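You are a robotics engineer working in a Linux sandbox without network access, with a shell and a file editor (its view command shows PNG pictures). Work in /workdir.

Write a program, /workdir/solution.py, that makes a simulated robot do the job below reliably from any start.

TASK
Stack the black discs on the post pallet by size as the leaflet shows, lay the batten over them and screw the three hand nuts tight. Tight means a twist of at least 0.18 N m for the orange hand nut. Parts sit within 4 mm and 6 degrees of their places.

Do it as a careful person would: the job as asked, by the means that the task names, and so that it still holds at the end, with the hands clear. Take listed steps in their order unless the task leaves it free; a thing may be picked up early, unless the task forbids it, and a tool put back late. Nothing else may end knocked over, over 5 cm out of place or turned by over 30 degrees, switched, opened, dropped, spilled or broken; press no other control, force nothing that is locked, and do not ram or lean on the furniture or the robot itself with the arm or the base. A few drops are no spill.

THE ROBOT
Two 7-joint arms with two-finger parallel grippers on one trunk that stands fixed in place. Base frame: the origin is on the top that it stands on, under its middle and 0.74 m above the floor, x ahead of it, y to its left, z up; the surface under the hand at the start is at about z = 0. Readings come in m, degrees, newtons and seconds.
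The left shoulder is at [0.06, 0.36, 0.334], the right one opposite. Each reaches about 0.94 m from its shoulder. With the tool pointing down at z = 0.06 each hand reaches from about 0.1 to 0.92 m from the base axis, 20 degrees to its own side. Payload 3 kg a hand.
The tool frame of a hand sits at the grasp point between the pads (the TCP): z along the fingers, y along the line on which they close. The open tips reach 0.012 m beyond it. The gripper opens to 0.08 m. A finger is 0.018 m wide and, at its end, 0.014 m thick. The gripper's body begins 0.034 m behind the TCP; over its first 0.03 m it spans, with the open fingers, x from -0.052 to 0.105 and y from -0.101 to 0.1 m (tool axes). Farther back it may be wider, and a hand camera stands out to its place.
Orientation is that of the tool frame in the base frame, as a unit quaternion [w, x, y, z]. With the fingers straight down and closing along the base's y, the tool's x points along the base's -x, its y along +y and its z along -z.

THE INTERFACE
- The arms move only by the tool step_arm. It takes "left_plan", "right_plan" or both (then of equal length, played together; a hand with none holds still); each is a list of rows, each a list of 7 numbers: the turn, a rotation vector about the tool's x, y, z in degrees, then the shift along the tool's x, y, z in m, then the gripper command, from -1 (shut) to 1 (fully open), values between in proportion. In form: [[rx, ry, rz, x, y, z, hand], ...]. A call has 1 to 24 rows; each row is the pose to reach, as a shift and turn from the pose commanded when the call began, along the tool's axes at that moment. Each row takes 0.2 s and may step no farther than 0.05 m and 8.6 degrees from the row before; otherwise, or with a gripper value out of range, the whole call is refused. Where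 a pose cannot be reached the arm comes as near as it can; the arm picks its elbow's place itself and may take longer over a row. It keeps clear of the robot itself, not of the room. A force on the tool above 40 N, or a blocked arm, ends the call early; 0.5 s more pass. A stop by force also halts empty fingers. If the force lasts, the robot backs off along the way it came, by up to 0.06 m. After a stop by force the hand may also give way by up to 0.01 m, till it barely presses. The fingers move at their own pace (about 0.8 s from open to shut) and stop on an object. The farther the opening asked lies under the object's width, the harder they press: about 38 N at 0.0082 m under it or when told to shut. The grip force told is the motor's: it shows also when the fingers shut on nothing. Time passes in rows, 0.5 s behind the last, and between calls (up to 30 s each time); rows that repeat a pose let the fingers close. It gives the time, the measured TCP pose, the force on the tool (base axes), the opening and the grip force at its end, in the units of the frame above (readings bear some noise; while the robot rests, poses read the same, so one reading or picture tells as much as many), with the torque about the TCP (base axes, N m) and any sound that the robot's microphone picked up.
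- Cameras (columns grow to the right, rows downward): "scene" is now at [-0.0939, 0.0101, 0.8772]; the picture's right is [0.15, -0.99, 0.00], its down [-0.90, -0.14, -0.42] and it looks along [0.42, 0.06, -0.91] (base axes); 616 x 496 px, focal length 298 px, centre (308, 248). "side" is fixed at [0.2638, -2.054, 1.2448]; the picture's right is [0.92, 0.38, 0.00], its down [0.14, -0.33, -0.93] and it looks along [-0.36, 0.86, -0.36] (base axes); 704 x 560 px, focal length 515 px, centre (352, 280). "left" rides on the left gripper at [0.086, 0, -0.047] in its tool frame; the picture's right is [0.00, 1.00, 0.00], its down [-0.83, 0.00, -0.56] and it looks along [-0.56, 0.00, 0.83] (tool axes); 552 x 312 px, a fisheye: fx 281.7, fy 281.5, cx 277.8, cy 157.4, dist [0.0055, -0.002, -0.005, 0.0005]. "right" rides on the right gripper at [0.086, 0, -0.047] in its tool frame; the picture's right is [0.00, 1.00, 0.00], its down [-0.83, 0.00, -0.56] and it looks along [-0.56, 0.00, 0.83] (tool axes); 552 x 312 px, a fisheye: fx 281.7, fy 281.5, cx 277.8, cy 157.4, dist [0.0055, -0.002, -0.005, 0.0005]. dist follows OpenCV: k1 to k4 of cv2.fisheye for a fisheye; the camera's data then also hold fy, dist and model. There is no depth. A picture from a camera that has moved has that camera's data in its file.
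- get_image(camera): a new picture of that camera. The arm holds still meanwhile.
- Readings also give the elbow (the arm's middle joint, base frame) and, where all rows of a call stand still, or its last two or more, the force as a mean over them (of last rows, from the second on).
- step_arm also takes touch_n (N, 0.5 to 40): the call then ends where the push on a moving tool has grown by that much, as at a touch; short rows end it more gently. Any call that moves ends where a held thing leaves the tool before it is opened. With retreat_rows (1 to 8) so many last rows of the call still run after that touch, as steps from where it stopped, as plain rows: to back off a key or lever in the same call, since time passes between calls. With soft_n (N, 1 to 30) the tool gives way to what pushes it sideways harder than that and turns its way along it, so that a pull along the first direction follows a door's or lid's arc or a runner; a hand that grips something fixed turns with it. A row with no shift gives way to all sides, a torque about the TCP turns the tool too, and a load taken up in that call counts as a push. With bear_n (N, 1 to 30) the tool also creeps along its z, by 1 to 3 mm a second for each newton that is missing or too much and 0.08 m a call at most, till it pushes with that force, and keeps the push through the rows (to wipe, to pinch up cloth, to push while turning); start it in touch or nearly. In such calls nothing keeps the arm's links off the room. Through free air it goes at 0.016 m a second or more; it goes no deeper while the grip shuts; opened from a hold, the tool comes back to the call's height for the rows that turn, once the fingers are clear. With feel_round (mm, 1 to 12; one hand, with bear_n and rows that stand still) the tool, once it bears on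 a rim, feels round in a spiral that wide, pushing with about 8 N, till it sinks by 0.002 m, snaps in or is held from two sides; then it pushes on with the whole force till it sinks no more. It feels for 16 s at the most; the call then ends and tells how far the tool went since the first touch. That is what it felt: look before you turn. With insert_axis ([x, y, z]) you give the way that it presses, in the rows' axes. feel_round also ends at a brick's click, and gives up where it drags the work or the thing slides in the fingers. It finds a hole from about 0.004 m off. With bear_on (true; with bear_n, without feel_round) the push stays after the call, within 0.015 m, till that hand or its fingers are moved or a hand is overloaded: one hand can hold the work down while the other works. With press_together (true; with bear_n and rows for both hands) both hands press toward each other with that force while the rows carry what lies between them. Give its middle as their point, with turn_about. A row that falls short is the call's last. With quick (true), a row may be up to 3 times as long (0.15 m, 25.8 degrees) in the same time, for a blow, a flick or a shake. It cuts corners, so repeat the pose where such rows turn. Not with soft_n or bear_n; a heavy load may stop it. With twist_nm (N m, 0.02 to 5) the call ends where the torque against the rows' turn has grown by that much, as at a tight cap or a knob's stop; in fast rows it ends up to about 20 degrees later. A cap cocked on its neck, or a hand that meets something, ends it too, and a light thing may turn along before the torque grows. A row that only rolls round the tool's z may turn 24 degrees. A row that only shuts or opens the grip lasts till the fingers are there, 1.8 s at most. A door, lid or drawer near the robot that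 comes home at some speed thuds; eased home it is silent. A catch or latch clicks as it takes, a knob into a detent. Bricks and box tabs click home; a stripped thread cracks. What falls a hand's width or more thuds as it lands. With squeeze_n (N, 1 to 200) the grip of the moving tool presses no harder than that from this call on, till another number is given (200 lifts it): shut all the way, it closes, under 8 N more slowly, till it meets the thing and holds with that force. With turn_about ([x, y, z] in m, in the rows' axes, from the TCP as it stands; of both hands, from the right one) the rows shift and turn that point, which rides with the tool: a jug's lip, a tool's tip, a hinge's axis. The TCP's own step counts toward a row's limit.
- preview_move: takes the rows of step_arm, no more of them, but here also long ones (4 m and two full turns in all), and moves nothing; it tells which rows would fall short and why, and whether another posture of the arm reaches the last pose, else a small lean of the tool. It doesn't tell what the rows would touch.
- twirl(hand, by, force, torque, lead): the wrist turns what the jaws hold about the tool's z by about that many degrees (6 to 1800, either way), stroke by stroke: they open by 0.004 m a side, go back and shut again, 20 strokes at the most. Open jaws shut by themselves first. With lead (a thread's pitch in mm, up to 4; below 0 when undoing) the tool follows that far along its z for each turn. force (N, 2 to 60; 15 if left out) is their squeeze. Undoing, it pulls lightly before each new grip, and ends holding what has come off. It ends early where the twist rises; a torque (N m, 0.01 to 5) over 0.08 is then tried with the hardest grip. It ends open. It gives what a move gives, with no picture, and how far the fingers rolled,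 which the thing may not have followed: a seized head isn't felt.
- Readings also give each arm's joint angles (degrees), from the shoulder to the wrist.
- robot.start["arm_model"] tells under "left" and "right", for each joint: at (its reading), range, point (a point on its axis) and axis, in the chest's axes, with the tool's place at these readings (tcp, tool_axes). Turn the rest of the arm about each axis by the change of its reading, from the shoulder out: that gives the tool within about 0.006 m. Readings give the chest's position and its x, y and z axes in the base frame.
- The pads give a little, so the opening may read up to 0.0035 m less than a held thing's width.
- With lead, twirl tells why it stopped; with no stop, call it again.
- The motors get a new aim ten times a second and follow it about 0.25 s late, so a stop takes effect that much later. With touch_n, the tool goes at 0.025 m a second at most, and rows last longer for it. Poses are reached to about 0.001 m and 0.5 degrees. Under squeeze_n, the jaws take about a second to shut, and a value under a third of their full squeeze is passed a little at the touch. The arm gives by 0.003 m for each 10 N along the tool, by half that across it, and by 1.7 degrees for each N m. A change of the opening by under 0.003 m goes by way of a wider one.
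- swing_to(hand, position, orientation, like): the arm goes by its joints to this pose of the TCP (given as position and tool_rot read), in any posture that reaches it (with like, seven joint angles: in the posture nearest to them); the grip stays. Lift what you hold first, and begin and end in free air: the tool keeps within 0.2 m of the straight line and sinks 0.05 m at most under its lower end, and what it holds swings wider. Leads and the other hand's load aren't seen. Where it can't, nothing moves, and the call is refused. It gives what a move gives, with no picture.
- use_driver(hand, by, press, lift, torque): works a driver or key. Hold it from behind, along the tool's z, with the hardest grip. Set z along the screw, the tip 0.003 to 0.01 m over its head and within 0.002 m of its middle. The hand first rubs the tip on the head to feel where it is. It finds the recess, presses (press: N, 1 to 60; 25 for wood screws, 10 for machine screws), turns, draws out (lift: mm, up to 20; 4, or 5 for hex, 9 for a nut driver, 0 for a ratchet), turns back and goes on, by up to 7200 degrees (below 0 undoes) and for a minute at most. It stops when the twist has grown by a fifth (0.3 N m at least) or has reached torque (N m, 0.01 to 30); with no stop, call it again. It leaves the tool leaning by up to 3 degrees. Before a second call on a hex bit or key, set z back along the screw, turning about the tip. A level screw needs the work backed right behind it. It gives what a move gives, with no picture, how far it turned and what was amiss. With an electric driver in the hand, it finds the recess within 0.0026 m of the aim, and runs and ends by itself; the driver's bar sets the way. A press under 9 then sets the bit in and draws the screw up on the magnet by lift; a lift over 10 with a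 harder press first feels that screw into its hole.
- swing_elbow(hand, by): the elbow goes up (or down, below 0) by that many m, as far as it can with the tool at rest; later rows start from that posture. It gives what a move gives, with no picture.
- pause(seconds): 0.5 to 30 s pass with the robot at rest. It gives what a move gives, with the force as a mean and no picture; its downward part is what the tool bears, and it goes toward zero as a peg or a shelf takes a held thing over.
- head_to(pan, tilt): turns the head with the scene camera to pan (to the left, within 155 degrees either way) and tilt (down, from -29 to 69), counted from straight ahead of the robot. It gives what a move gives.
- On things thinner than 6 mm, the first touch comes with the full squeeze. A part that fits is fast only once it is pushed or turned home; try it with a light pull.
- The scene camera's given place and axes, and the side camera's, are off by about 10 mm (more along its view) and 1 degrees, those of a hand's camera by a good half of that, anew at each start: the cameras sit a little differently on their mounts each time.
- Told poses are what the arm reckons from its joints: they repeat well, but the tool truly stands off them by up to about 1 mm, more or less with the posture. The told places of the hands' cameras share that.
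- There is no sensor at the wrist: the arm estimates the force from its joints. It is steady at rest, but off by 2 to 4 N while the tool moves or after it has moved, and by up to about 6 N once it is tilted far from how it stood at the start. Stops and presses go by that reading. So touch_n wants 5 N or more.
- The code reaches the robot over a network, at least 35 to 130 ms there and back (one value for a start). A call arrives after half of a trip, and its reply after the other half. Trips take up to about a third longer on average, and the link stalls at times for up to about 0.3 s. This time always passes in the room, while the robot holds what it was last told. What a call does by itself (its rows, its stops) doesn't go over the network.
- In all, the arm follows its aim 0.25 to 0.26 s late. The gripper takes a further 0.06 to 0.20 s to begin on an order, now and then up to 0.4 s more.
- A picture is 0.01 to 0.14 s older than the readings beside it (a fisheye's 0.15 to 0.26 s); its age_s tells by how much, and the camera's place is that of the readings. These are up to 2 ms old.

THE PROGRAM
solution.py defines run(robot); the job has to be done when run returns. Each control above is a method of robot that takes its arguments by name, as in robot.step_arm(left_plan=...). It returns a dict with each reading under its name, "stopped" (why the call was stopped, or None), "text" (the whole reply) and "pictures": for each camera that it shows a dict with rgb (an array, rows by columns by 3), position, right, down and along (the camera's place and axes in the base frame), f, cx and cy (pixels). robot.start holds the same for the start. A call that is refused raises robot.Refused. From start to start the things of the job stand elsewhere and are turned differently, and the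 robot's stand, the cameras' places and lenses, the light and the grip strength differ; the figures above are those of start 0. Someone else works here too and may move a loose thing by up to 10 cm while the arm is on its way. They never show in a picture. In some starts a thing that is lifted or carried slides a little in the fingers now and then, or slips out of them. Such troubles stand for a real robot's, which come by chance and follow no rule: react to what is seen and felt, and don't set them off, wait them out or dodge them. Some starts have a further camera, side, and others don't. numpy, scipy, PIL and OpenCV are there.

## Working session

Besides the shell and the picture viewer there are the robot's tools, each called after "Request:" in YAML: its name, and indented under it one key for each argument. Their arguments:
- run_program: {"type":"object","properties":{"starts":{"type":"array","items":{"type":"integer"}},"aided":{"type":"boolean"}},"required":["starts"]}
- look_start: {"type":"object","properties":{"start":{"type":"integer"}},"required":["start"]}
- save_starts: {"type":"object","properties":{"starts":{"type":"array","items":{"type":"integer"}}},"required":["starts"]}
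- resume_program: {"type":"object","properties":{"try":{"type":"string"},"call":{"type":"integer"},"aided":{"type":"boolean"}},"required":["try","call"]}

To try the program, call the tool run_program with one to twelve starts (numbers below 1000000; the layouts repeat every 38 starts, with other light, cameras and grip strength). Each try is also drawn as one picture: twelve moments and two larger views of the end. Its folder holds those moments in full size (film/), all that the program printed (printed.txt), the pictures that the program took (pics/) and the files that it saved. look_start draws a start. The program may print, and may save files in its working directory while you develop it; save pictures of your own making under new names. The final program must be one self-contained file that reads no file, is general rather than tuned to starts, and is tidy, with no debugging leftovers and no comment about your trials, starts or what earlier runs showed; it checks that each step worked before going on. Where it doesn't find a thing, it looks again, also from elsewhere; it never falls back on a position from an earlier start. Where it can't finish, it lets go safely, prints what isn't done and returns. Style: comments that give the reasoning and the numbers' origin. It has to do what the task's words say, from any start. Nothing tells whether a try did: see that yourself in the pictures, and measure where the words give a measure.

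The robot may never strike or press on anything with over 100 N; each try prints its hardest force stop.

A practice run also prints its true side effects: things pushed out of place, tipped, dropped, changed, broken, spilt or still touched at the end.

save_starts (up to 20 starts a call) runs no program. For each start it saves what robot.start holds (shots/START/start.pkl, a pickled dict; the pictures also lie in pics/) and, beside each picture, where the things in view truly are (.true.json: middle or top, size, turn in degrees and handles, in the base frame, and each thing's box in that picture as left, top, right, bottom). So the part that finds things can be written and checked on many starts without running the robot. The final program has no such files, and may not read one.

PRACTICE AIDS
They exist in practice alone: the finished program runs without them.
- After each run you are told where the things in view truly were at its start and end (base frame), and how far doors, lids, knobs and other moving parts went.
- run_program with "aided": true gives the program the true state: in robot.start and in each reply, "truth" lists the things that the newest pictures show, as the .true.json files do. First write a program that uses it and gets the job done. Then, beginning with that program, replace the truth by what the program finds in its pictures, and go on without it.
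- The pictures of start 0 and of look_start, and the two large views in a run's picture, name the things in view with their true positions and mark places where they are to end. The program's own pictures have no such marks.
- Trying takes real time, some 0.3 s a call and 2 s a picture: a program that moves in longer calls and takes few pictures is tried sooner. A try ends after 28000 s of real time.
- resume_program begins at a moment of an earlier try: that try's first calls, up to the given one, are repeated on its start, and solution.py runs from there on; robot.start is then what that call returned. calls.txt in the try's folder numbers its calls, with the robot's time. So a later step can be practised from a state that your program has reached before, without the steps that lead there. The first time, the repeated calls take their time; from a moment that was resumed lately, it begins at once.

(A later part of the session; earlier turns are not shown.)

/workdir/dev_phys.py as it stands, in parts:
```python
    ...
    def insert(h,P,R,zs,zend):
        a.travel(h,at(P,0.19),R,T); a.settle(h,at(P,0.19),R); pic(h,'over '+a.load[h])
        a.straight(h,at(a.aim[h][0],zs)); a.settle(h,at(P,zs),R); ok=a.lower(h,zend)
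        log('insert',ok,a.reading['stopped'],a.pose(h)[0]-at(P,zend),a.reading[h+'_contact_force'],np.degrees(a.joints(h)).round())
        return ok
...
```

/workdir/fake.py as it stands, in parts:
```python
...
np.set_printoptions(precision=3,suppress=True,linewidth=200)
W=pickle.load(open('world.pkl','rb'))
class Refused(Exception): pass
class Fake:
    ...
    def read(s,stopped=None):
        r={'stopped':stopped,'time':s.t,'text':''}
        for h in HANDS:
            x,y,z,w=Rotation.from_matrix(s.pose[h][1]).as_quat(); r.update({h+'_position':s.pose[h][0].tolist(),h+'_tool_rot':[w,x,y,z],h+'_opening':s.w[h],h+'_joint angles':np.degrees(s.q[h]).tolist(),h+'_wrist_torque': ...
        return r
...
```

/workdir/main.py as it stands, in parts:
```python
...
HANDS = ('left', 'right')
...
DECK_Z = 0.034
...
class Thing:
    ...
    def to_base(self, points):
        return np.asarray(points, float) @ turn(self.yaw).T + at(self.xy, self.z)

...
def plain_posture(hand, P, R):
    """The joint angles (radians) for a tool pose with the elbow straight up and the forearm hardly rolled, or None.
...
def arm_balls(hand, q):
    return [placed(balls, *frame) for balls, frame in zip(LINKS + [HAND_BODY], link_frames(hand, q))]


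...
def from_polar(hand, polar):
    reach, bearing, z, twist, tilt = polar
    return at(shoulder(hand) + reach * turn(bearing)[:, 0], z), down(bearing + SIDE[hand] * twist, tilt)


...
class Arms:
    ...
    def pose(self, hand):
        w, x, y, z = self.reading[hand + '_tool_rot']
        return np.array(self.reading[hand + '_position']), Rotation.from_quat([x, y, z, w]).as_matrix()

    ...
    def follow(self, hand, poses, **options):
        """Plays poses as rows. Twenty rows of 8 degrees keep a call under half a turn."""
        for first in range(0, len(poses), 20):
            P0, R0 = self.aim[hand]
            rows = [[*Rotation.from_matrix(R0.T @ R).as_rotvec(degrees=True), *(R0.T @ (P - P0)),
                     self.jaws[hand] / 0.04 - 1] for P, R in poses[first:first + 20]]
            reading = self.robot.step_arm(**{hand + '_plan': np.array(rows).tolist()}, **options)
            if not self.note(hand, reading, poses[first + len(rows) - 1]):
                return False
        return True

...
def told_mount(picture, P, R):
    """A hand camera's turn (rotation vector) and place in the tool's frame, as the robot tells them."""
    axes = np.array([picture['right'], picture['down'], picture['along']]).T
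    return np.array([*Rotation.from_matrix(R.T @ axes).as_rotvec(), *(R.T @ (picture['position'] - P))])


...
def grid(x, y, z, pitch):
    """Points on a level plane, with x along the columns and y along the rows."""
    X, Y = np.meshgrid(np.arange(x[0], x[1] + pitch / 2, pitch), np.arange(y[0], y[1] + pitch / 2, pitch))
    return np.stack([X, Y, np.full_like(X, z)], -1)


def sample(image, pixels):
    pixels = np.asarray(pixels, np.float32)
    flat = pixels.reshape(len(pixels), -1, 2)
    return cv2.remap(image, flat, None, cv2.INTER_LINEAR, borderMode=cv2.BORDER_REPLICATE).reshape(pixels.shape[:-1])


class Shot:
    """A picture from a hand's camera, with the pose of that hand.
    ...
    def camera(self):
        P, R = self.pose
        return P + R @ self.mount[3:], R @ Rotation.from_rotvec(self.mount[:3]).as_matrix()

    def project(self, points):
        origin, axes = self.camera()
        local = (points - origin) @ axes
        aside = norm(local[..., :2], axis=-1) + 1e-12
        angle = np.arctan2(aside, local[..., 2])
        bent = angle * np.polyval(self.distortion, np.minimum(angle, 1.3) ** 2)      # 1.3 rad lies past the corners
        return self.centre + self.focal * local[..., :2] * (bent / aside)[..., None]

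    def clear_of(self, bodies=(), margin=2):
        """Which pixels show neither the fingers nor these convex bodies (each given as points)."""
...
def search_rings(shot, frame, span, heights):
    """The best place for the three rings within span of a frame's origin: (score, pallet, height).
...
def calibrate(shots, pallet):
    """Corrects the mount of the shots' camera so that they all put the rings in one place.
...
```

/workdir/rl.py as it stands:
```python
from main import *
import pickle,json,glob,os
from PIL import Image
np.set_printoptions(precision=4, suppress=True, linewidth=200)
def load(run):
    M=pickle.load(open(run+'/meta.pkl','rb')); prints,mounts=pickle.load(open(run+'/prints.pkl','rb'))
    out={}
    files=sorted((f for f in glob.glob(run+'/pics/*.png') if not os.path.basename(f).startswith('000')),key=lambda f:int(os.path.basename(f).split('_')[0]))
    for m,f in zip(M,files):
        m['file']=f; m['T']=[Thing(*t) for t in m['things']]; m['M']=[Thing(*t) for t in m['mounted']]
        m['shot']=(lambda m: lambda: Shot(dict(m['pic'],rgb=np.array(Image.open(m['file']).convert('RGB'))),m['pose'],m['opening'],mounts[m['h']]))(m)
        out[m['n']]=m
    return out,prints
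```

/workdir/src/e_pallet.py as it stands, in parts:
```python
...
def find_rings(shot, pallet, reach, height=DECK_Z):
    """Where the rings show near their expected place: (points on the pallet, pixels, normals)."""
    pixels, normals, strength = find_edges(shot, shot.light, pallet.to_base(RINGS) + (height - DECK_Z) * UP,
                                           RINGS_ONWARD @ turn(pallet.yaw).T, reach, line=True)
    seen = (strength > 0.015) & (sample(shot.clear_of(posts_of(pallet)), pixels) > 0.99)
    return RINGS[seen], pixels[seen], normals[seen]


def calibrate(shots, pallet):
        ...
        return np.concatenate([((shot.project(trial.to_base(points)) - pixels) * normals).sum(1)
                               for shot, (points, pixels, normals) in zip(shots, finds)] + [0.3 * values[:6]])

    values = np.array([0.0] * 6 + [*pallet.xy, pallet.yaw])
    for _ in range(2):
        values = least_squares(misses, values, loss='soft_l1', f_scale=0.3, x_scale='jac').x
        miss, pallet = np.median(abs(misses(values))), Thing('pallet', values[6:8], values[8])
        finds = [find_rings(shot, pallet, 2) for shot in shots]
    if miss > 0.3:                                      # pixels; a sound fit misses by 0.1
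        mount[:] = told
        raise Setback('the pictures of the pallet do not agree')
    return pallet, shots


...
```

```bash
cd /workdir && cat mont.py; ls runs/029_start12/film runs/029_start12/pics | head -24 | tr '\n' ' '; ls shots/12/pics; grep -n -A45 "pick left nut" runs/029_start12/log.txt | cut -c1-185 | sed 's/\[[0-9.]*\] //; s/_plan//; s/step_arm/st/' | grep -v "#$" | head -60
```

```text
import sys, numpy as np, cv2
from PIL import Image
out,cols,scale=sys.argv[1],int(sys.argv[2]),float(sys.argv[3])
ims=[]
for f in sys.argv[4:]:
    im=np.array(Image.open(f).convert('RGB')); im=cv2.resize(im,(int(552*scale),int(312*scale)),interpolation=cv2.INTER_CUBIC if scale>1 else cv2.INTER_AREA)
    cv2.putText(im,f.split('/')[-1][:-4],(3,12),0,0.45,(255,255,0),1); ims.append(im)
while len(ims)%cols: ims.append(ims[0]*0)
Image.fromarray(np.vstack([np.hstack(ims[i:i+cols]) for i in range(0,len(ims),cols)])).save(out)
runs/029_start12/film: 00_0s.png 01_37s.png 02_88s.png 03_143s.png 04_207s.png 05_320s.png 06_440s.png 07_675s.png 08_792s.png 09_927s.png 10_1142s.png 11_1302s.png  runs/029_start12/pics: 000_left.json 000_left.png 000_right.json 000_right.png 000_scene.json 000_scene.png 021_left.json 021_left.png 024_left.json 000_left.json
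000_left.png
000_left.true.json
000_right.json
000_right.png
000_right.true.json
000_scene.json
000_scene.png
000_scene.true.json
864:   # pick left nut [0.1275 0.4635] [  0.13  55.5    0.02 -40.5   55.  ] shift
865-740 1249.0 st r {'right': 6} [0.2133 0.0301 0.1897] F [1.1, 0.4, 1.0] w 0.0483 [ 66  -8   3 152   1  36  68]  
866-741 1251.7 swing_to r {} [ 0.4796 -0.3625  0.2677] F [0.3, 0.5, -0.3] w 0.0483 [  0 -17   0 148   0  50  45]  
867-742 1254.5 swing_to r {} [ 0.188  -0.7595  0.3494] F [2.3, -0.9, -0.1] w 0.0483 [-70 -23  -2 140  -1  63  22]  
868-743 1257.2 swing_to r {} [-0.2372 -0.6571  0.4203] F [0.3, -2.4, 0.0] w 0.0483 [-131  -25   -4  132   -2   74    2]  
869-744 1258.8 st r {'right': 5} [-0.3399 -0.7603  0.42  ] F [0.6, -0.3, -0.1] w 0.0483 [-129    0   -6  105    0   75    0]  
870-745 1261.5 swing_to l {} [0.0834 0.7947 0.2838] F [-0.5, -0.9, -1.9] w 0.0528 [-65   1 -19 122  -5  85 -10]  
871-746 1263.2 swing_to l {} [0.2908 0.5741 0.1594] F [-0.5, 1.1, -3.6] w 0.0528 [-32  11  -1 136 -15  86 -10]  
872-747 1266.4 st l {'left': 9} [0.1898 0.4808 0.0651] F [-0.5, 0.3, -3.7] w 0.0507 [-30  13  -1 159 -14  63  -3]  
873-748 1267.5 pause r {'seconds': 0.5} [-0.3398 -0.7603  0.4199] F [-0.9, -2.3, 0.1] w 0.0483 [-128    0   -6  105    0   74    0]  
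874-749 get_image l
875-750 1268.7 st l {'left': 2} [0.1477 0.4701 0.036 ] F [1.0, 0.6, -3.7] w 0.0507 [-31  17  -3 164 -19  54  -1]  
876-751 1270.5 st l {'left': 6, 'touch_n': 7} [0.1309 0.4658 0.0231] F [-0.6, -0.3, -3.4] w 0.0507 [-31  20  -5 166 -21  50   1]  
877-752 1271.5 st l {'left': 1, 'squeeze_n': 200} [0.1311 0.4662 0.0243] F [0.3, 0.7, -3.0] w 0.0288 [-31  20  -5 166 -21  50   1]  
878-753 1272.8 st l {'left': 3} [0.1894 0.4817 0.0669] F [-0.8, 0.5, -4.5] w 0.0288 [-30  12  -2 159 -14  63  -3]  
879-   #   seen nut d[-1.1  0.8] sw0.2 like0.90 view1.00 w 0.0288 F 35.2
880-754 1277.9 st l {'left': 17} [0.2895 0.5763 0.3403] F [0.8, 0.4, -3.9] w 0.0288 [-30  -6  -2 128 -16 112 -16]  
881-755 1280.3 swing_to l {} [0.4164 0.2844 0.34  ] F [-0.1, 0.8, -2.1] w 0.0288 [ -2   2  24 118 -17 113 -17]  
882-756 1282.7 swing_to l {} [0.3087 0.0484 0.3399] F [-0.3, -1.2, 0.2] w 0.0 [ 56   7   5 111 -17 114 -18] stopped (left hand): the held thing left the tool; the commanded pose i
883-   # PRINT put on the nut on the large post: the left hand did not get through (stopped (left hand): the held thing left the tool; the commanded pose is now the measured one)
884-757 1284.2 st l {'left': 1} [0.3096 0.0494 0.34  ] F [-1.0, -1.3, 0.4] w 0.012 [ 56   7   5 111 -17 114 -18]  
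885-758 1286.6 swing_to l {} [0.5051 0.3741 0.3623] F [-0.1, 0.6, -3.3] w 0.012 [  9   6  -6 106  -9 106 -15] stopped (left hand): the force on the tool passed its limit at 40 N (
886-   # PRINT put on the nut on the large post: the left hand did not get through (stopped (left hand): the force on the tool passed its limit at 40 N (the readings are from after the 
887-759 1287.7 swing_to l {} [0.5051 0.3769 0.3609] F [0.3, -0.9, -1.0] w 0.012 [  9   6  -6 106  -9 106 -15] stopped (left hand): the arm was blocked; the commanded pose is now t
888-   # PRINT put on the nut on the large post: the left hand did not get through (stopped (left hand): the arm was blocked; the commanded pose is now the measured one)
889-760 1288.8 swing_to l {} [0.5045 0.3783 0.3613] F [-0.2, -0.3, -1.3] w 0.012 [  9   6  -7 106  -9 106 -15] stopped (left hand): the arm was blocked; the commanded pose is now 
890-   # PRINT put on the nut on the large post: the left hand did not get through (stopped (left hand): the arm was blocked; the commanded pose is now the measured one)
891-761 1289.9 swing_to l {} [0.5039 0.3793 0.3611] F [0.1, -0.4, -0.9] w 0.012 [  9   6  -7 106  -9 107 -15] stopped (left hand): the arm was blocked; the commanded pose is now t
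892-   # PRINT put on the nut on the large post: the left hand did not get through (stopped (left hand): the arm was blocked; the commanded pose is now the measured one)
893-762 1291.0 swing_to l {} [0.5044 0.3824 0.3611] F [0.4, -0.7, -2.6] w 0.012 [  8   6  -7 106  -9 106 -15] stopped (left hand): the arm was blocked; the commanded pose is now t
894-   # PRINT put on the nut on the large post: the left hand did not get through (stopped (left hand): the arm was blocked; the commanded pose is now the measured one)
895-763 1292.1 swing_to l {} [0.5044 0.3844 0.3611] F [1.4, -0.7, -2.7] w 0.012 [  8   6  -7 106  -9 106 -15] stopped (left hand): the arm was blocked; the commanded pose is now t
896-   # PRINT put on the nut on the large post: the left hand did not get through (stopped (left hand): the arm was blocked; the commanded pose is now the measured one)
897-764 1293.2 swing_to l {} [0.5046 0.3871 0.3608] F [-0.5, -0.7, -2.8] w 0.012 [  8   6  -7 106  -9 106 -14] stopped (left hand): the arm was blocked; the commanded pose is now 
898-   # PRINT clear the hands: the left hand did not get through (stopped (left hand): the arm was blocked; the commanded pose is now the measured one)
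899-765 1294.2 swing_to l {} [0.5044 0.3877 0.3616] F [0.4, 0.9, -2.0] w 0.012 [  8   6  -7 106  -9 106 -14] stopped (left hand): the arm was blocked (hand on something outside); 
900-   # PRINT clear the hands: the left hand did not get through (stopped (left hand): the arm was blocked (hand on something outside); the commanded pose is now the measured one)
901-766 1296.1 swing_to l {} [0.4918 0.3877 0.362 ] F [1.5, -0.4, -2.1] w 0.012 [  8   4  -7 108  -9 106 -14] stopped (left hand): the arm was blocked (hand on something outside);
902-   # PRINT clear the hands: the left hand did not get through (stopped (left hand): the arm was blocked (hand on something outside); the commanded pose is now the measured one)
903-767 1299.1 swing_to l {} [0.2364 0.8273 0.3909] F [0.2, -2.2, -0.7] w 0.012 [-48   2 -21 105  -2  92  -8]  
904-768 1302.2 swing_to l {} [-0.34    0.7602  0.4196] F [0.4, 0.6, -1.1] w 0.012 [-111    1  -24  105    0   74    0]  
905-   # PRINT Not done: put on the nut on the large post, and the 8 steps after it.
```

View /workdir/runs/029_start12/film.png

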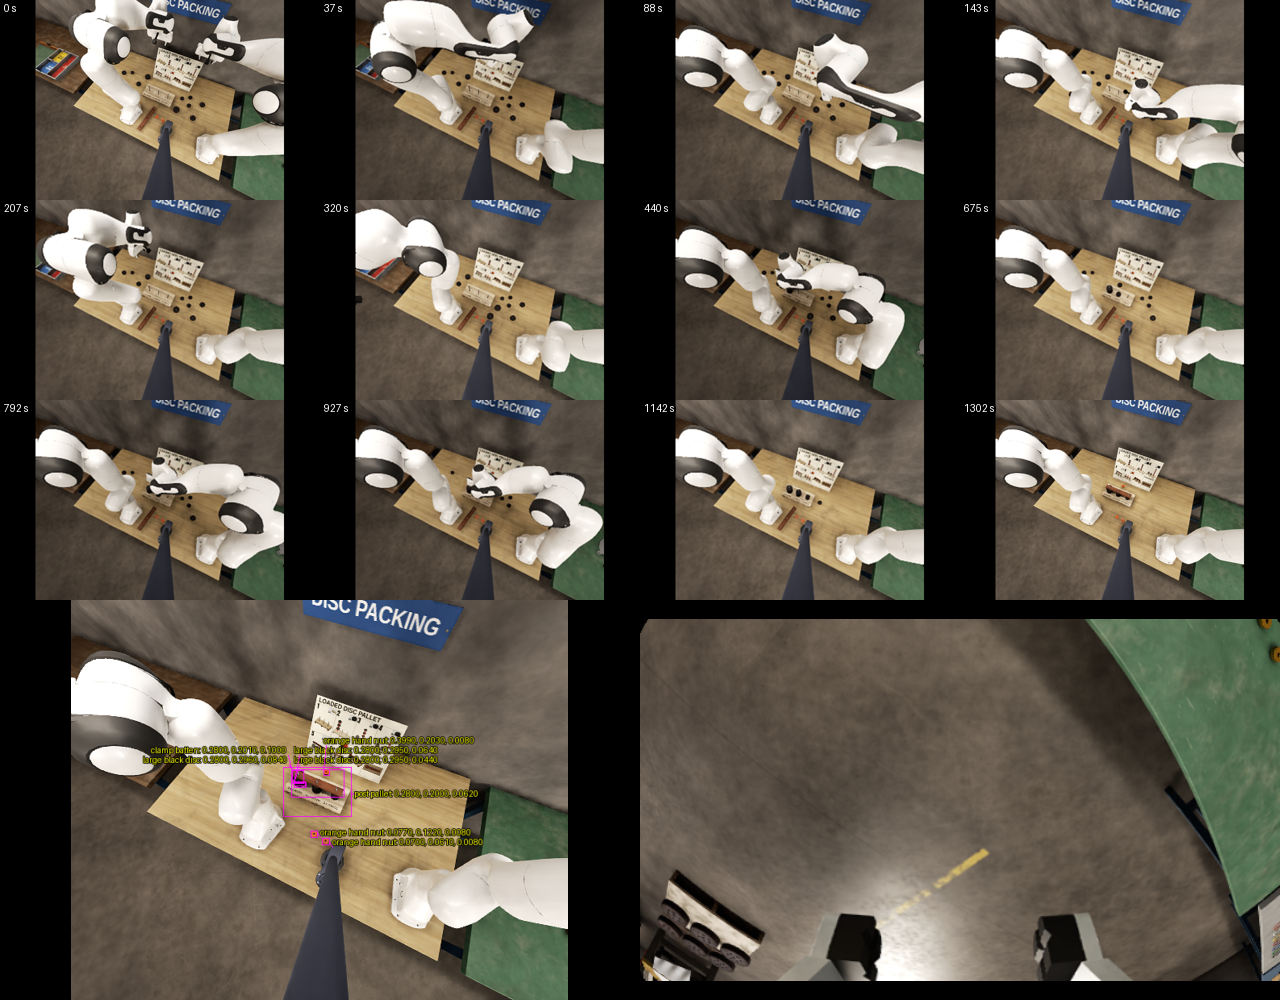

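```bash
cd /workdir && cat > t28.py <<'E'
from rl import *
W=pickle.load(open('world.pkl','rb'))
for h,q in (('right',[12,4,-5,100,0,75,25]),('right',[8,4,-8,101,0,74,23]),('left',[9,6,-6,106,-9,106,-15])):
    B=np.concatenate(arm_balls(h,np.radians(q))); i=(B[:,0]+B[:,3]).argmax(); print(h,B[i],B[i,0]+B[i,3])
print([ (n,round(W[n][1][1][0],2),round(W[n][1][2]),round(max(p[1][0] for p in W[n][2:]),2)) for n in sorted(W)])
ims=[]
for s in (12,64,5,38,74,47):
    M,_=load('runs/029_start%d'%s); ms=[M[n] for n in sorted(M)[:8]]
    pts=grid((0.3,0.95),(-0.9,0.9),0,0.003); acc=np.zeros(pts.shape); w=np.zeros(pts.shape[:2])+1e-9
    for m in ms:
        sh=m['shot'](); px=sh.project(pts); rgb=np.array(Image.open(m['file']).convert('RGB')).astype(np.float32)
        v=(sample(sh.clear_of(),px)>.99)*(0.5/norm(pts-sh.camera()[0],axis=-1))**8
        acc+=v[...,None]*np.stack([sample(rgb[...,c].copy(),px) for c in range(3)],-1); w+=v
    im=(acc/w[...,None]).astype(np.uint8).transpose(1,0,2)[::-1,::-1].copy()
    for x in (0.6,0.7,0.8,0.9): r=int((0.95-x)/0.003); im[r,::4]=(0,255,0); cv2.putText(im,'%.1f'%x,(2,r),0,.35,(0,255,0))
    cv2.putText(im,'%d leaf %.3f'%(s,W[s%38][1][1][0]),(40,12),0,.45,(255,255,0)); ims.append(im)
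Image.fromarray(np.vstack([np.hstack(ims[i:i+2]) for i in (0,2,4)])).save('/tmp/m.png')
E
python3 t28.py
```

```text
right [ 0.6782 -0.2988  0.478   0.018 ] 0.6962327472115087
right [ 0.6778 -0.2845  0.5036  0.025 ] 0.7028391859655747
left [0.6487 0.3258 0.542  0.052 ] 0.7007139674436922
[(0, np.float64(0.68), -90, np.float64(0.53)), (1, np.float64(0.68), -89, np.float64(0.53)), (2, np.float64(0.68), -90, np.float64(0.59)), (3, np.float64(0.66), -89, np.float64(0.55)), (4, np.float64(0.65), -86, np.float64(0.57)), (5, np.float64(0.67), -89, np.float64(0.63)), (6, np.float64(0.66), -89, np.float64(0.55)), (7, np.float64(0.66), -86, np.float64(0.59)), (8, np.float64(0.65), -98, np.float64(0.56)), (9, np.float64(0.67), -91, np.float64(0.59)), (10, np.float64(0.65), -88, np.float64(0.48)), (11, np.float64(0.66), -92, np.float64(0.5)), (12, np.float64(0.56), -91, np.float64(0.43)), (13, np.float64(0.65), -92, np.float64(0.49)), (14, np.float64(0.66), -88, np.float64(0.58)), (15, np.float64(0.67), -91, np.float64(0.57)), (16, np.float64(0.64), -89, np.float64(0.52)), (17, np.float64(0.6), -92, np.float64(0.55)), (18, np.float64(0.66), -92, np.float64(0.64)), (19, np.float64(0.67), -86, np.float64(0.65)), (20, np.float64(0.65), -88, np.float64(0.54)), (21, np.float64(0.68), -90, np.float64(0.56)), (22, np.float64(0.68), -91, np.float64(0.61)), (23, np.float64(0.67), -92, np.float64(0.57)), (24, np.float64(0.61), -92, np.float64(0.5)), (25, np.float64(0.66), -88, np.float64(0.49)), (26, np.float64(0.55), -88, np.float64(0.45)), (27, np.float64(0.67), -90, np.float64(0.52)), (28, np.float64(0.68), -91, np.float64(0.61)), (29, np.float64(0.65), -88, np.float64(0.62)), (30, np.float64(0.65), -88, np.float64(0.59)), (31, np.float64(0.65), -90, np.float64(0.55)), (32, np.float64(0.65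), -90, np.float64(0.62)), (33, np.float64(0.6), -98, np.float64(0.53)), (34, np.float64(0.63), -91, np.float64(0.56)), (35, np.float64(0.67), -86, np.float64(0.54)), (36, np.float64(0.66), -89, np.float64(0.56)), (37, np.float64(0.62), -89, np.float64(0.47))]
```

View /tmp/m.png

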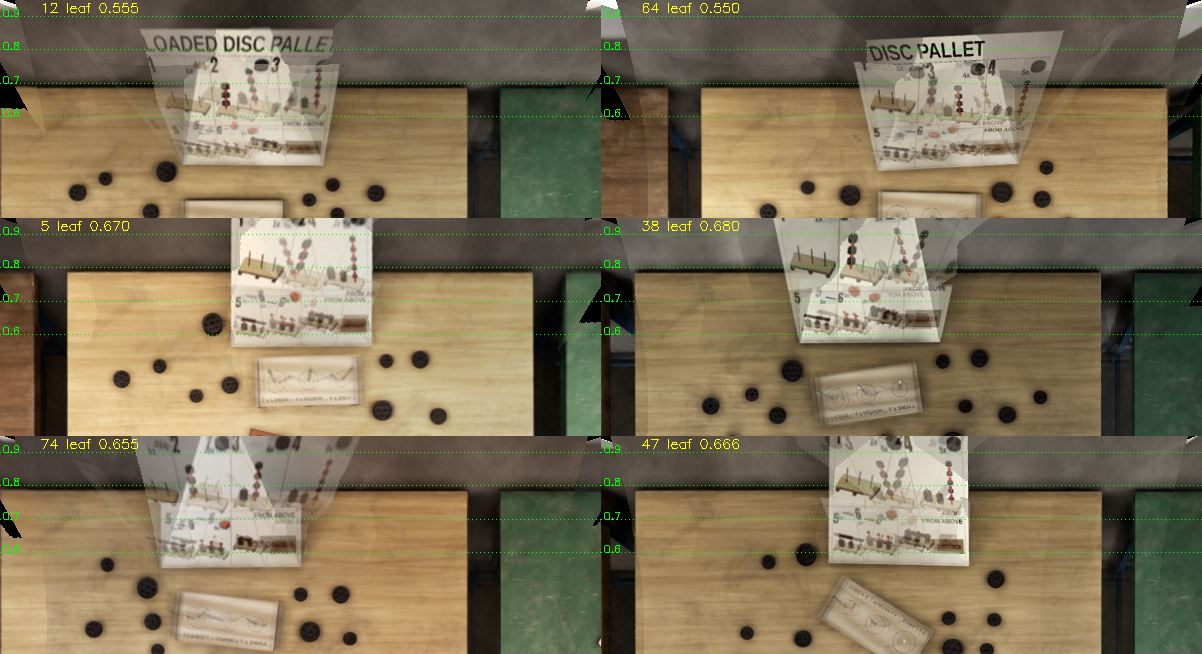

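```bash
cd /workdir && cat > sl.sh <<'E'
#!/bin/bash
# sl.sh run pattern before after [width]
grep -m${6:-1} -B$3 -A$4 -E "$2" runs/$1/log.txt | sed 's/^\[[0-9.]*\] //; s/_plan//; s/step_arm/st/; s/swing_to/sw/; s/the commanded pose.*//; s/{.\(left\|right\).: /{/; s/  */ /g' | grep -v -E "^ *# *$|pause|get_image" | cut -c1-${5:-170}
E
chmod +x sl.sh; echo 74; ./sl.sh 029_start74 "shift \[-0.9  6.3" 16 0; echo 5; ./sl.sh 029_start5 "through \(None" 9 12 230; echo 58; grep -E "seen|pick|missing" runs/029_start58/out.txt | cut -c1-150 | head -12; echo 71; head -4 runs/029_start71/out.txt | cut -c1-150
```

```text
74
554 819.7 sw l {} [0.3833 0.1258 0.1898] F [0.4, -0.3, 0.1] w 0.0299 [ 34 -11 2 155 1 36 29] 
 # locate l 0.95 shift [-0.4 -0.2] 0.1 yaw -96.2
 # slide 0.3 nut d[-0.4 -0. ] sw-1.1 like0.71 view0.71
557 822.4 st l {4} [0.3838 0.1254 0.1472] F [-0.2, 1.1, -0.2] w 0.0299 [ 34 -4 2 156 0 28 30] 
558 824.6 st l {9, 'touch_n': 7} [0.3831 0.1253 0.1365] F [0.3, 0.3, -0.9] w 0.0299 [ 34 -2 3 156 0 26 30] stopped in row 9 (left hand): the force on the tool changed by 
559 842.6 st l {3, 'bear_n': 6, 'feel_round': 4} [0.3829 0.1312 0.1278] F [-3.1, -4.0, 1.0] w 0.0296 [ 32 -1 3 157 0 24 27] 
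 # left joints allow a turn about the tool's z of: [230.0, -90.0] | the left tool went since the first touch: [-0.0001, 0.0064, -0.0011] [-0.45, -0.04, 0.02]
560 843.3 st l {1, 'touch_n': 7} [0.383 0.1312 0.1278] F [-6.7, -0.5, 8.8] w 0.0296 [ 32 -1 3 157 0 24 27] 
561 845.1 st l {1} [0.383 0.1312 0.1278] F [-1.5, 0.8, -1.8] w 0.0425 [ 32 -1 3 157 0 24 27] 
562 846.2 st l {3} [0.3834 0.132 0.1877] F [-1.8, 0.5, 0.1] w 0.0425 [ 32 -11 3 156 1 35 26] 
563 847.2 st l {2} [0.3841 0.1258 0.1875] F [-2.0, -0.6, -1.4] w 0.0425 [ 32 -11 4 155 1 36 29] 
 # locate l 0.95 shift [-0.9 6.3] 0.4 yaw -95.8
5
 # missing [0, 0, 0, 0, 0] []
 # pick left small [ 0.2747 -0.3653] [ 0.76 -73.51 0.02 43.51 0. ] final
440 675.1 sw l {} [ 0.3559 -0.1965 0.2788] F [-0.4, 1.0, -0.1] w 0.0624 [59 22 1 95 8 72 41] 
REFUSED sw left [ 0.2747 -0.3653 0.16 ] [73. 49. 0. 70. -0. 61. 44.] it found no way there; nothing moved
441 679.1 st l {6} [ 0.2793 -0.3576 0.165 ] F [1.1, -0.8, 1.3] w 0.0603 [ 36 69 67 68 -61 78 67] 
 # left hand out of reach, approached as far as the arm can: row 6 (row 6: the arm would meet the other arm; short by 0.01 m and 1.0 degrees) | left joints allow a turn about the tool's z of: [270.0, -10.0] [0.23, 0.12, -0.05]
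 # seen nut d[-0.9 0. ] sw1.3 like1.00 view1.00 w 0.0603 F 0.0
 # PRINT put on small disc 2: the left hand did not get through (None)
443 680.9 st l {1} [ 0.2796 -0.3576 0.1899] F [-0.5, 0.5, -0.6] w 0.0603 [ 36 67 67 68 -60 80 67] 
REFUSED sw left [ 0.2795 -0.3576 0.19 ] [73. 46. 0. 71. 0. 64. 43.] it found no way there; nothing moved
444 683.5 sw r {} [-0.3395 -0.7605 0.4197] F [0.1, 0.6, -0.8] w 0.012 [-94 1 -41 105 0 74 0] 
445 686.3 sw l {} [ 0.4583 -0.1176 0.19 ] F [0.4, -0.1, -0.3] w 0.0603 [ 49 22 1 110 0 47 52] 
 # locate l 0.94 shift [0.3 0.3] -0.1 yaw -88.2
 # shows small disc 2 False 
448 690.2 sw l {} [0.5296 0.2655 0.3109] F [1.0, -0.4, 1.6] w 0.0603 [ 24 -4 -9 125 -8 71 -29] 
449 692.5 sw l {} [0.3795 0.5004 0.4203] F [0.6, 0.1, 0.0] w 0.0603 [-10 -43 -1 148 -26 72 -94] 
58
69 127 missing [0, 0, 0, 0, 0] []
69 127 pick left large [0.474  0.2419] [  0.43 -15.92   0.02  45.92   0.  ] final
77 137   seen large d[-0.3 -0.3] sw-0.7 like1.00 view1.00 w 0.0592 F 32.4
88 156 pick left large [ 0.2939 -0.1623] [  0.57 -65.88   0.02  35.88   0.  ] final
92 162   seen large d[0. 0.] sw0.0 like0.00 view1.00 w 0.0799 F 0.1
124 210 missing [0, 0, 0, 0, 0] []
124 210 pick right large [ 0.3113 -0.0991] [ 0.36 46.08  0.02 46.08  0.  ] final
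128 217   seen large d[-1.  -0.5] sw-0.5 like0.69 view1.00 w 0.0799 F 0.1
163 270 missing [0, 0, 0, 0, 0] []
163 270 pick left large [ 0.3114 -0.0995] [  0.52 -61.32   0.02  76.32   0.  ] final
167 276   seen large d[-1.2  0.5] sw-0.5 like0.74 view1.00 w 0.0799 F 0.2
209 346 missing [0, 0, 0, 0, 0] []
71
50 88 PRINT find the pallet and the parts: the pictures of the pallet do not agree
152 271 missing [0, 0, 0, 0, 0] []
152 271 pallet [0.3667 0.0349] -91.5 leaflet [0.592 0.103]
152 271 pick left large [0.409  0.2695] [  0.36 -14.53   0.02  44.53   0.  ] final
```

```bash
cd /workdir && grep -E "REFUSED|would meet|out of reach" runs/029*/log.txt | cut -c1-175 | sed 's/runs.029_start//; s/log.txt//; s/approached as far as the arm can//; s/it found no way there; nothing moved//' | awk '{k=substr($0,1,50); if(!(k in s)){s[k]=1; print}}' | head -20; cat > t29.py <<'E'
from rl import *
M,_=load('runs/029_start58'); ns=[n for n in M if M[n]['pose'][0][2]<0.08][2:6]; print(ns)
os.system('python3 mont.py /tmp/m.png 2 1.0 '+' '.join(M[n]['file'] for n in ns))
M,_=load('runs/029_start71'); ns=sorted(M)[:12]
for h in ('right',):
    own=[M[n] for n in ns if M[n]['h']==h]; mount=told_mount(own[0]['pic'],*own[0]['pose'])
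    shots=[Shot(dict(m['pic'],rgb=np.array(Image.open(m['file']).convert('RGB'))),m['pose'],m['opening'],mount) for m in own]
    pal=own[-1]['T'][0]; print(pal)
    for s in shots: r=search_rings(s,pal,(0.17,0.08),DECK_Z+np.arange(-0.024,0.025,0.003)); print(s.pose[0],round(r[0],3),r[1].xy,round(r[1].yaw),r[2])
    import main; ls=main.least_squares
    def L(f,*a,**k):
        r=ls(f,*a,**k); print('miss',np.median(abs(f(r.x))),r.x); return r
    main.least_squares=L
    try: print(calibrate(shots,pal)[0])
    except Setback as e: print(e)
print([(M[n]['h'],n) for n in sorted(M)[:18]])
E
python3 t29.py
```

```text
5/:REFUSED swing_to left [ 0.2747 -0.3653  0.16  ] [73. 49.  0. 70. -0. 61. 44.] 
5/:   # left hand out of reach, : row 6 (row 6: the arm would meet the other arm; short by 0.01 m and 1.0 degrees) | left 
5/:REFUSED swing_to left [ 0.2795 -0.3576  0.19  ] [73. 46.  0. 71.  0. 64. 43.] 
5/:   # left hand out of reach, : row 8 (row 8: the arm would meet the other arm; short by 0.021 m and 0.0 degrees) | left
5/:REFUSED swing_to left [ 0.2638 -0.3244  0.19  ] [73. 38.  0. 85. -0. 57. 44.] 
5/:REFUSED swing_to left [ 0.266  -0.3342  0.19  ] [74. 40.  0. 82.  0. 59. 43.] 
5/:REFUSED swing_to left [ 0.2633 -0.3237  0.19  ] [74. 37.  0. 85.  0. 57. 43.] 
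5/:REFUSED swing_to left [ 0.2658 -0.3342  0.19  ] [  73.   39.    0.   82.   -0.   59. -121.] 
5/:   # left hand out of reach, : row 2 (row 2: the arm would meet the other arm; short by 0.03 m and 0.0 degrees) | left 
5/:   # left hand out of reach, : row 9 (row 9: the arm would meet the other arm; short by 0.021 m and 0.0 degrees) | left
5/:REFUSED swing_to left [ 0.2689 -0.3453  0.19  ] [  74.   42.    0.   77.    0.   61. -122.] 
5/:REFUSED swing_to left [ 0.2748 -0.3649  0.16  ] [  74.   49.    0.   70.    0.   61. -137.] 
[128, 167, 218, 262]
Thing(kind='pallet', xy=array([0.3665, 0.0345]), yaw=np.float64(-92.0), z=0.0)
[ 0.38   -0.5006  0.4204] 0.0 [ 0.4422 -0.1042] -92 0.010000000000000002
[ 0.3801 -0.4203  0.4204] 0.061 [0.3615 0.0337] -92 0.039999999999999994
[ 0.3799 -0.1503  0.42  ] 0.085 [0.3644 0.0306] -92 0.03699999999999999
[ 0.3797 -0.      0.42  ] 0.145 [0.3631 0.0366] -92 0.03699999999999999
[0.3872 0.0667 0.1701] 0.161 [0.3706 0.0364] -91 0.03699999999999999
[ 0.4333 -0.0089  0.2298] 0.15 [0.3673 0.029 ] -92 0.033999999999999996
[0.3402 0.0064 0.17  ] 0.155 [0.3615 0.0337] -91 0.033999999999999996
[0.308  0.088  0.2297] 0.167 [0.3647 0.0396] -91 0.03699999999999999
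miss 0.2983557651829475 [ -0.3548  -0.0459  -0.0403  -0.574   -0.5614   0.3492   0.366    0.0343 -91.3376]
miss 0.31846049452723474 [ -0.3555  -0.0457  -0.0561  -0.5735  -0.5631   0.3482   0.366    0.0343 -91.3288]
the pictures of the pallet do not agree
[('left', 13), ('left', 16), ('left', 19), ('left', 22), ('right', 29), ('right', 32), ('right', 35), ('right', 38), ('right', 41), ('right', 44), ('right', 47), ('right', 50), ('left', 58), ('left', 61), ('left', 64), ('left', 67), ('right', 74), ('right', 77)]
```

View /tmp/m.png

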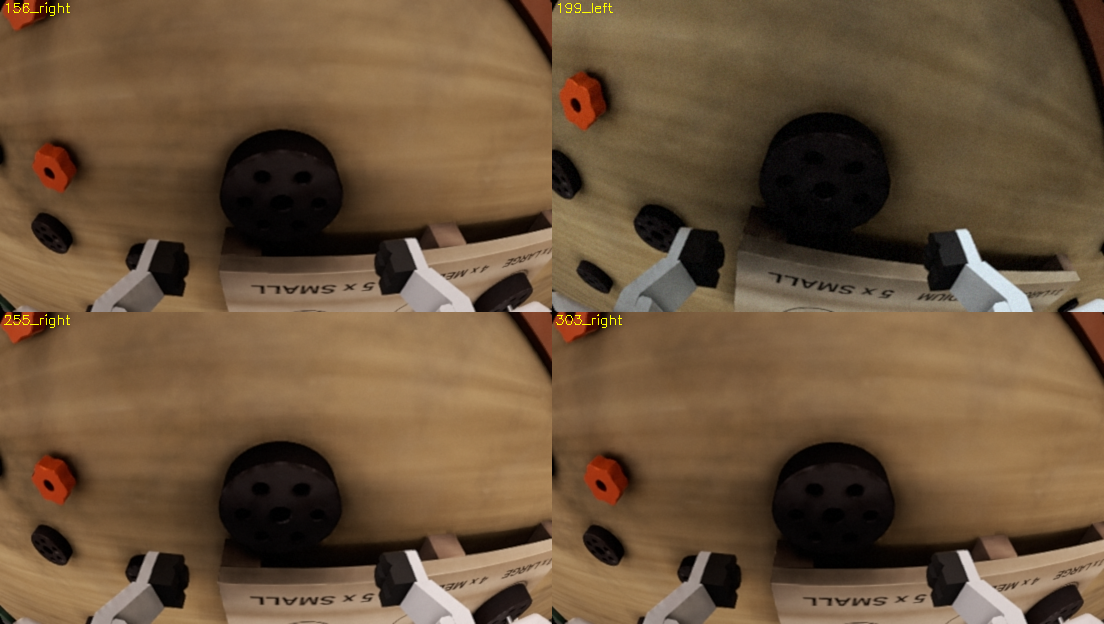

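```bash
cd /workdir && cat > t30.py <<'E'
from rl import *
import sys
for s in sys.argv[1:]:
  M,_=load('runs/029_start'+s); ns=sorted(M)[:16 if s!='71' else 12]
  for h in HANDS:
    own=[M[n] for n in ns if M[n]['h']==h]
    if len(own)<8: continue
    mount=told_mount(own[0]['pic'],*own[0]['pose'])
    shots=[Shot(dict(m['pic'],rgb=np.array(Image.open(m['file']).convert('RGB'))),m['pose'],m['opening'],mount) for m in own]
    import main; src=open('src/e_pallet.py').read().replace('miss > 0.3','miss > 3'); exec(src,main.__dict__)
    pal,good=main.calibrate(shots,own[-1]['T'][0]); o=[]
    for sh in good:
        pts,px,nr=find_rings(sh,pal,2); r=((sh.project(pal.to_base(pts))-px)*nr).sum(1); o.append('%d:%.2f/%+.2f'%(len(r),np.median(abs(r)),np.median(r)))
    print(s,h,*o)
    if s=='71': os.system('python3 mont.py /tmp/m.png 2 1.0 '+' '.join(m['file'] for m in own[4:]))
E
python3 t30.py 71 38 47 64 74
```

```text
71 right 105:0.34/+0.12 114:0.28/-0.05 128:0.50/+0.15 127:0.39/+0.06 126:0.20/-0.00 127:0.27/+0.04 126:0.21/+0.06
38 left 105:0.13/+0.01 129:0.13/+0.02 122:0.22/+0.02 128:0.07/+0.01 129:0.09/+0.05 127:0.07/+0.01 127:0.08/+0.03
38 right 95:0.35/+0.16 91:0.22/+0.14 122:0.17/-0.03 127:0.09/+0.03 126:0.07/+0.03 128:0.10/+0.00 126:0.22/-0.03
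47 left 121:0.19/+0.07 123:0.17/+0.02 128:0.18/+0.02 127:0.09/+0.02 112:0.12/+0.01 127:0.04/+0.02 111:0.11/+0.06
47 right 119:0.16/+0.05 124:0.19/+0.04 128:0.17/+0.03 121:0.17/+0.01 126:0.15/+0.08 94:0.06/+0.05 126:0.18/+0.01
64 left 113:0.18/+0.09 128:0.15/+0.05 127:0.10/+0.06 125:0.18/+0.01 129:0.14/+0.03 128:0.19/+0.04
64 right 112:0.11/+0.02 123:0.14/+0.02 127:0.10/+0.05 129:0.06/+0.04 126:0.06/+0.05 128:0.07/+0.01 126:0.17/+0.08
74 left 118:0.31/+0.03 129:0.15/+0.05 122:0.28/+0.04 128:0.07/+0.04 127:0.11/+0.07 128:0.12/+0.04 118:0.34/+0.19
74 right 118:0.12/-0.00 113:0.10/+0.01 127:0.10/+0.06 129:0.10/+0.04 128:0.11/+0.04
```

View /tmp/m.png

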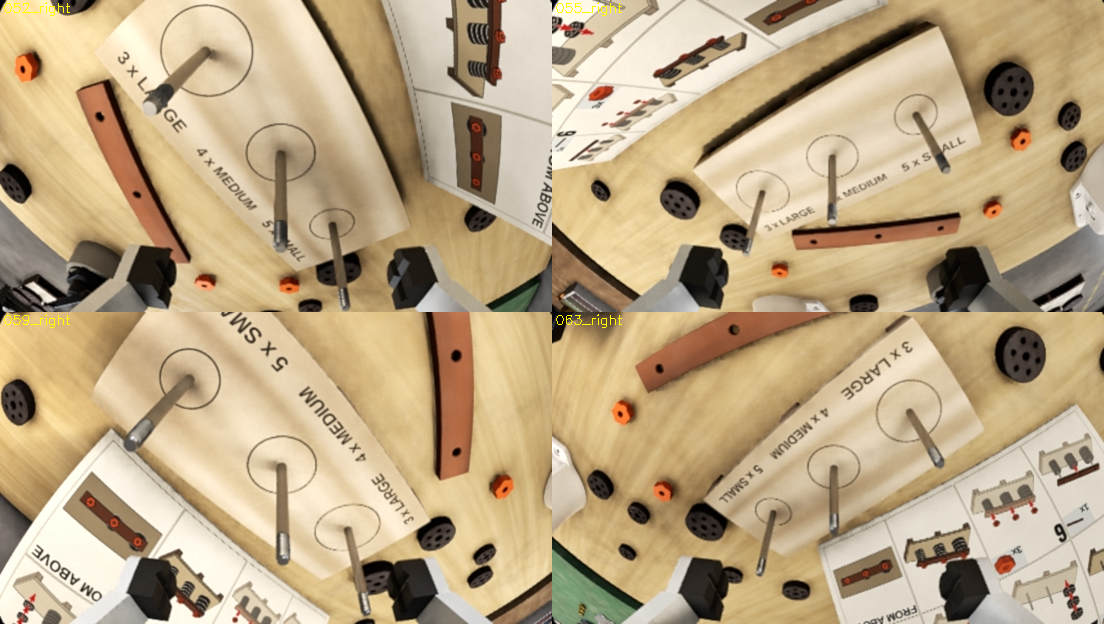

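```bash
cd /workdir && python3 - <<'E'
import glob,pickle
for run in sorted(glob.glob('runs/02[79]*')):
    M=pickle.load(open(run+'/meta.pkl','rb')); seen=set()
    for m in M:
        for o in m['truth'] or []:
            if o['tilt']>5 and o['centre'][2]<0.13 and m['opening']>0.001:
                k=(o['name'],round(o['centre'][0],2),round(o['centre'][1],2))
                if k not in seen: seen.add(k); print(run[5:],m['n'],o)
E
grep -h -B3 -E "left the tool" runs/029*/log.txt | grep -E "left the tool" | grep -v PRINT | sed 's/^\[[0-9.]*\] //; s/_plan//; s/F \[.*//' | cut -c1-90
python3 - <<'E'
import sys; sys.path.insert(0,'/workdir')
from main import *
for r,z in ((.57,.42),(.62,.42),(.66,.42),(.62,.34),(.64,.36)): print(r,z,np.degrees(plain_posture('left',*from_polar('left',(r,135,z,0,0)))).round(),from_polar('left',(r,135,z,0,0))[0])
E
```

```text
027_start12 524 {'name': 'medium black disc', 'centre': [0.362, 0.208, 0.025], 'size': [0.05, 0.05, 0.015], 'yaw': 90.0, 'tilt': 90, 'foot_top_z': [-0.002, 0.052]}
029_start5 411 {'name': 'small black disc', 'centre': [0.586, -0.318, 0.006], 'size': [0.04, 0.04, 0.012], 'yaw': 3.0, 'tilt': 180, 'foot_top_z': [0.0, 0.012]}
029_start5 574 {'name': 'small black disc', 'centre': [0.459, -0.118, 0.064], 'size': [0.04, 0.04, 0.012], 'yaw': 50.0, 'tilt': 180, 'foot_top_z': [0.058, 0.07]}
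029_start5 958 {'name': 'small black disc', 'centre': [0.459, -0.114, 0.064], 'size': [0.04, 0.04, 0.012], 'yaw': 50.0, 'tilt': 180, 'foot_top_z': [0.058, 0.07]}
386 696.6 step_arm r {'right': 5} [0.3982 0.2401 0.1597] 
756 1282.7 swing_to l {} [0.3087 0.0484 0.3399] 
405 622.3 step_arm r {'right': 5} [ 0.5215 -0.258   0.1597] 
853 1400.5 step_arm r {'right': 5} [ 0.3193 -0.5987  0.1599] 
116 186.6 step_arm l {'left': 19} [0.3129 0.5375 0.065 ] 
431 653.2 swing_to l {} [0.3853 0.1246 0.1881] 
503 823.8 step_arm l {'left': 18} [0.3142 0.1738 0.0754] 
567 928.5 swing_to l {} [0.3706 0.0086 0.1751] 
353 514.9 step_arm l {'left': 16} [0.3606 0.4522 0.1539] 
0.57 0.42 [-135.    1.   -0.  104.    0.   75.    0.] [-0.34305087  0.76305087  0.42      ]
0.62 0.42 [-135.   11.   -0.   92.   -0.   78.    0.] [-0.3784062  0.7984062  0.42     ]
0.66 0.42 [-135.   19.   -0.   80.   -0.   81.    0.] [-0.40669048  0.82669048  0.42      ]
0.62 0.34 [-135.   12.   -0.  102.    0.   66.    0.] [-0.3784062  0.7984062  0.34     ]
0.64 0.36 [-135.   15.   -0.   94.    0.   71.    0.] [-0.39254834  0.81254834  0.36      ]
```

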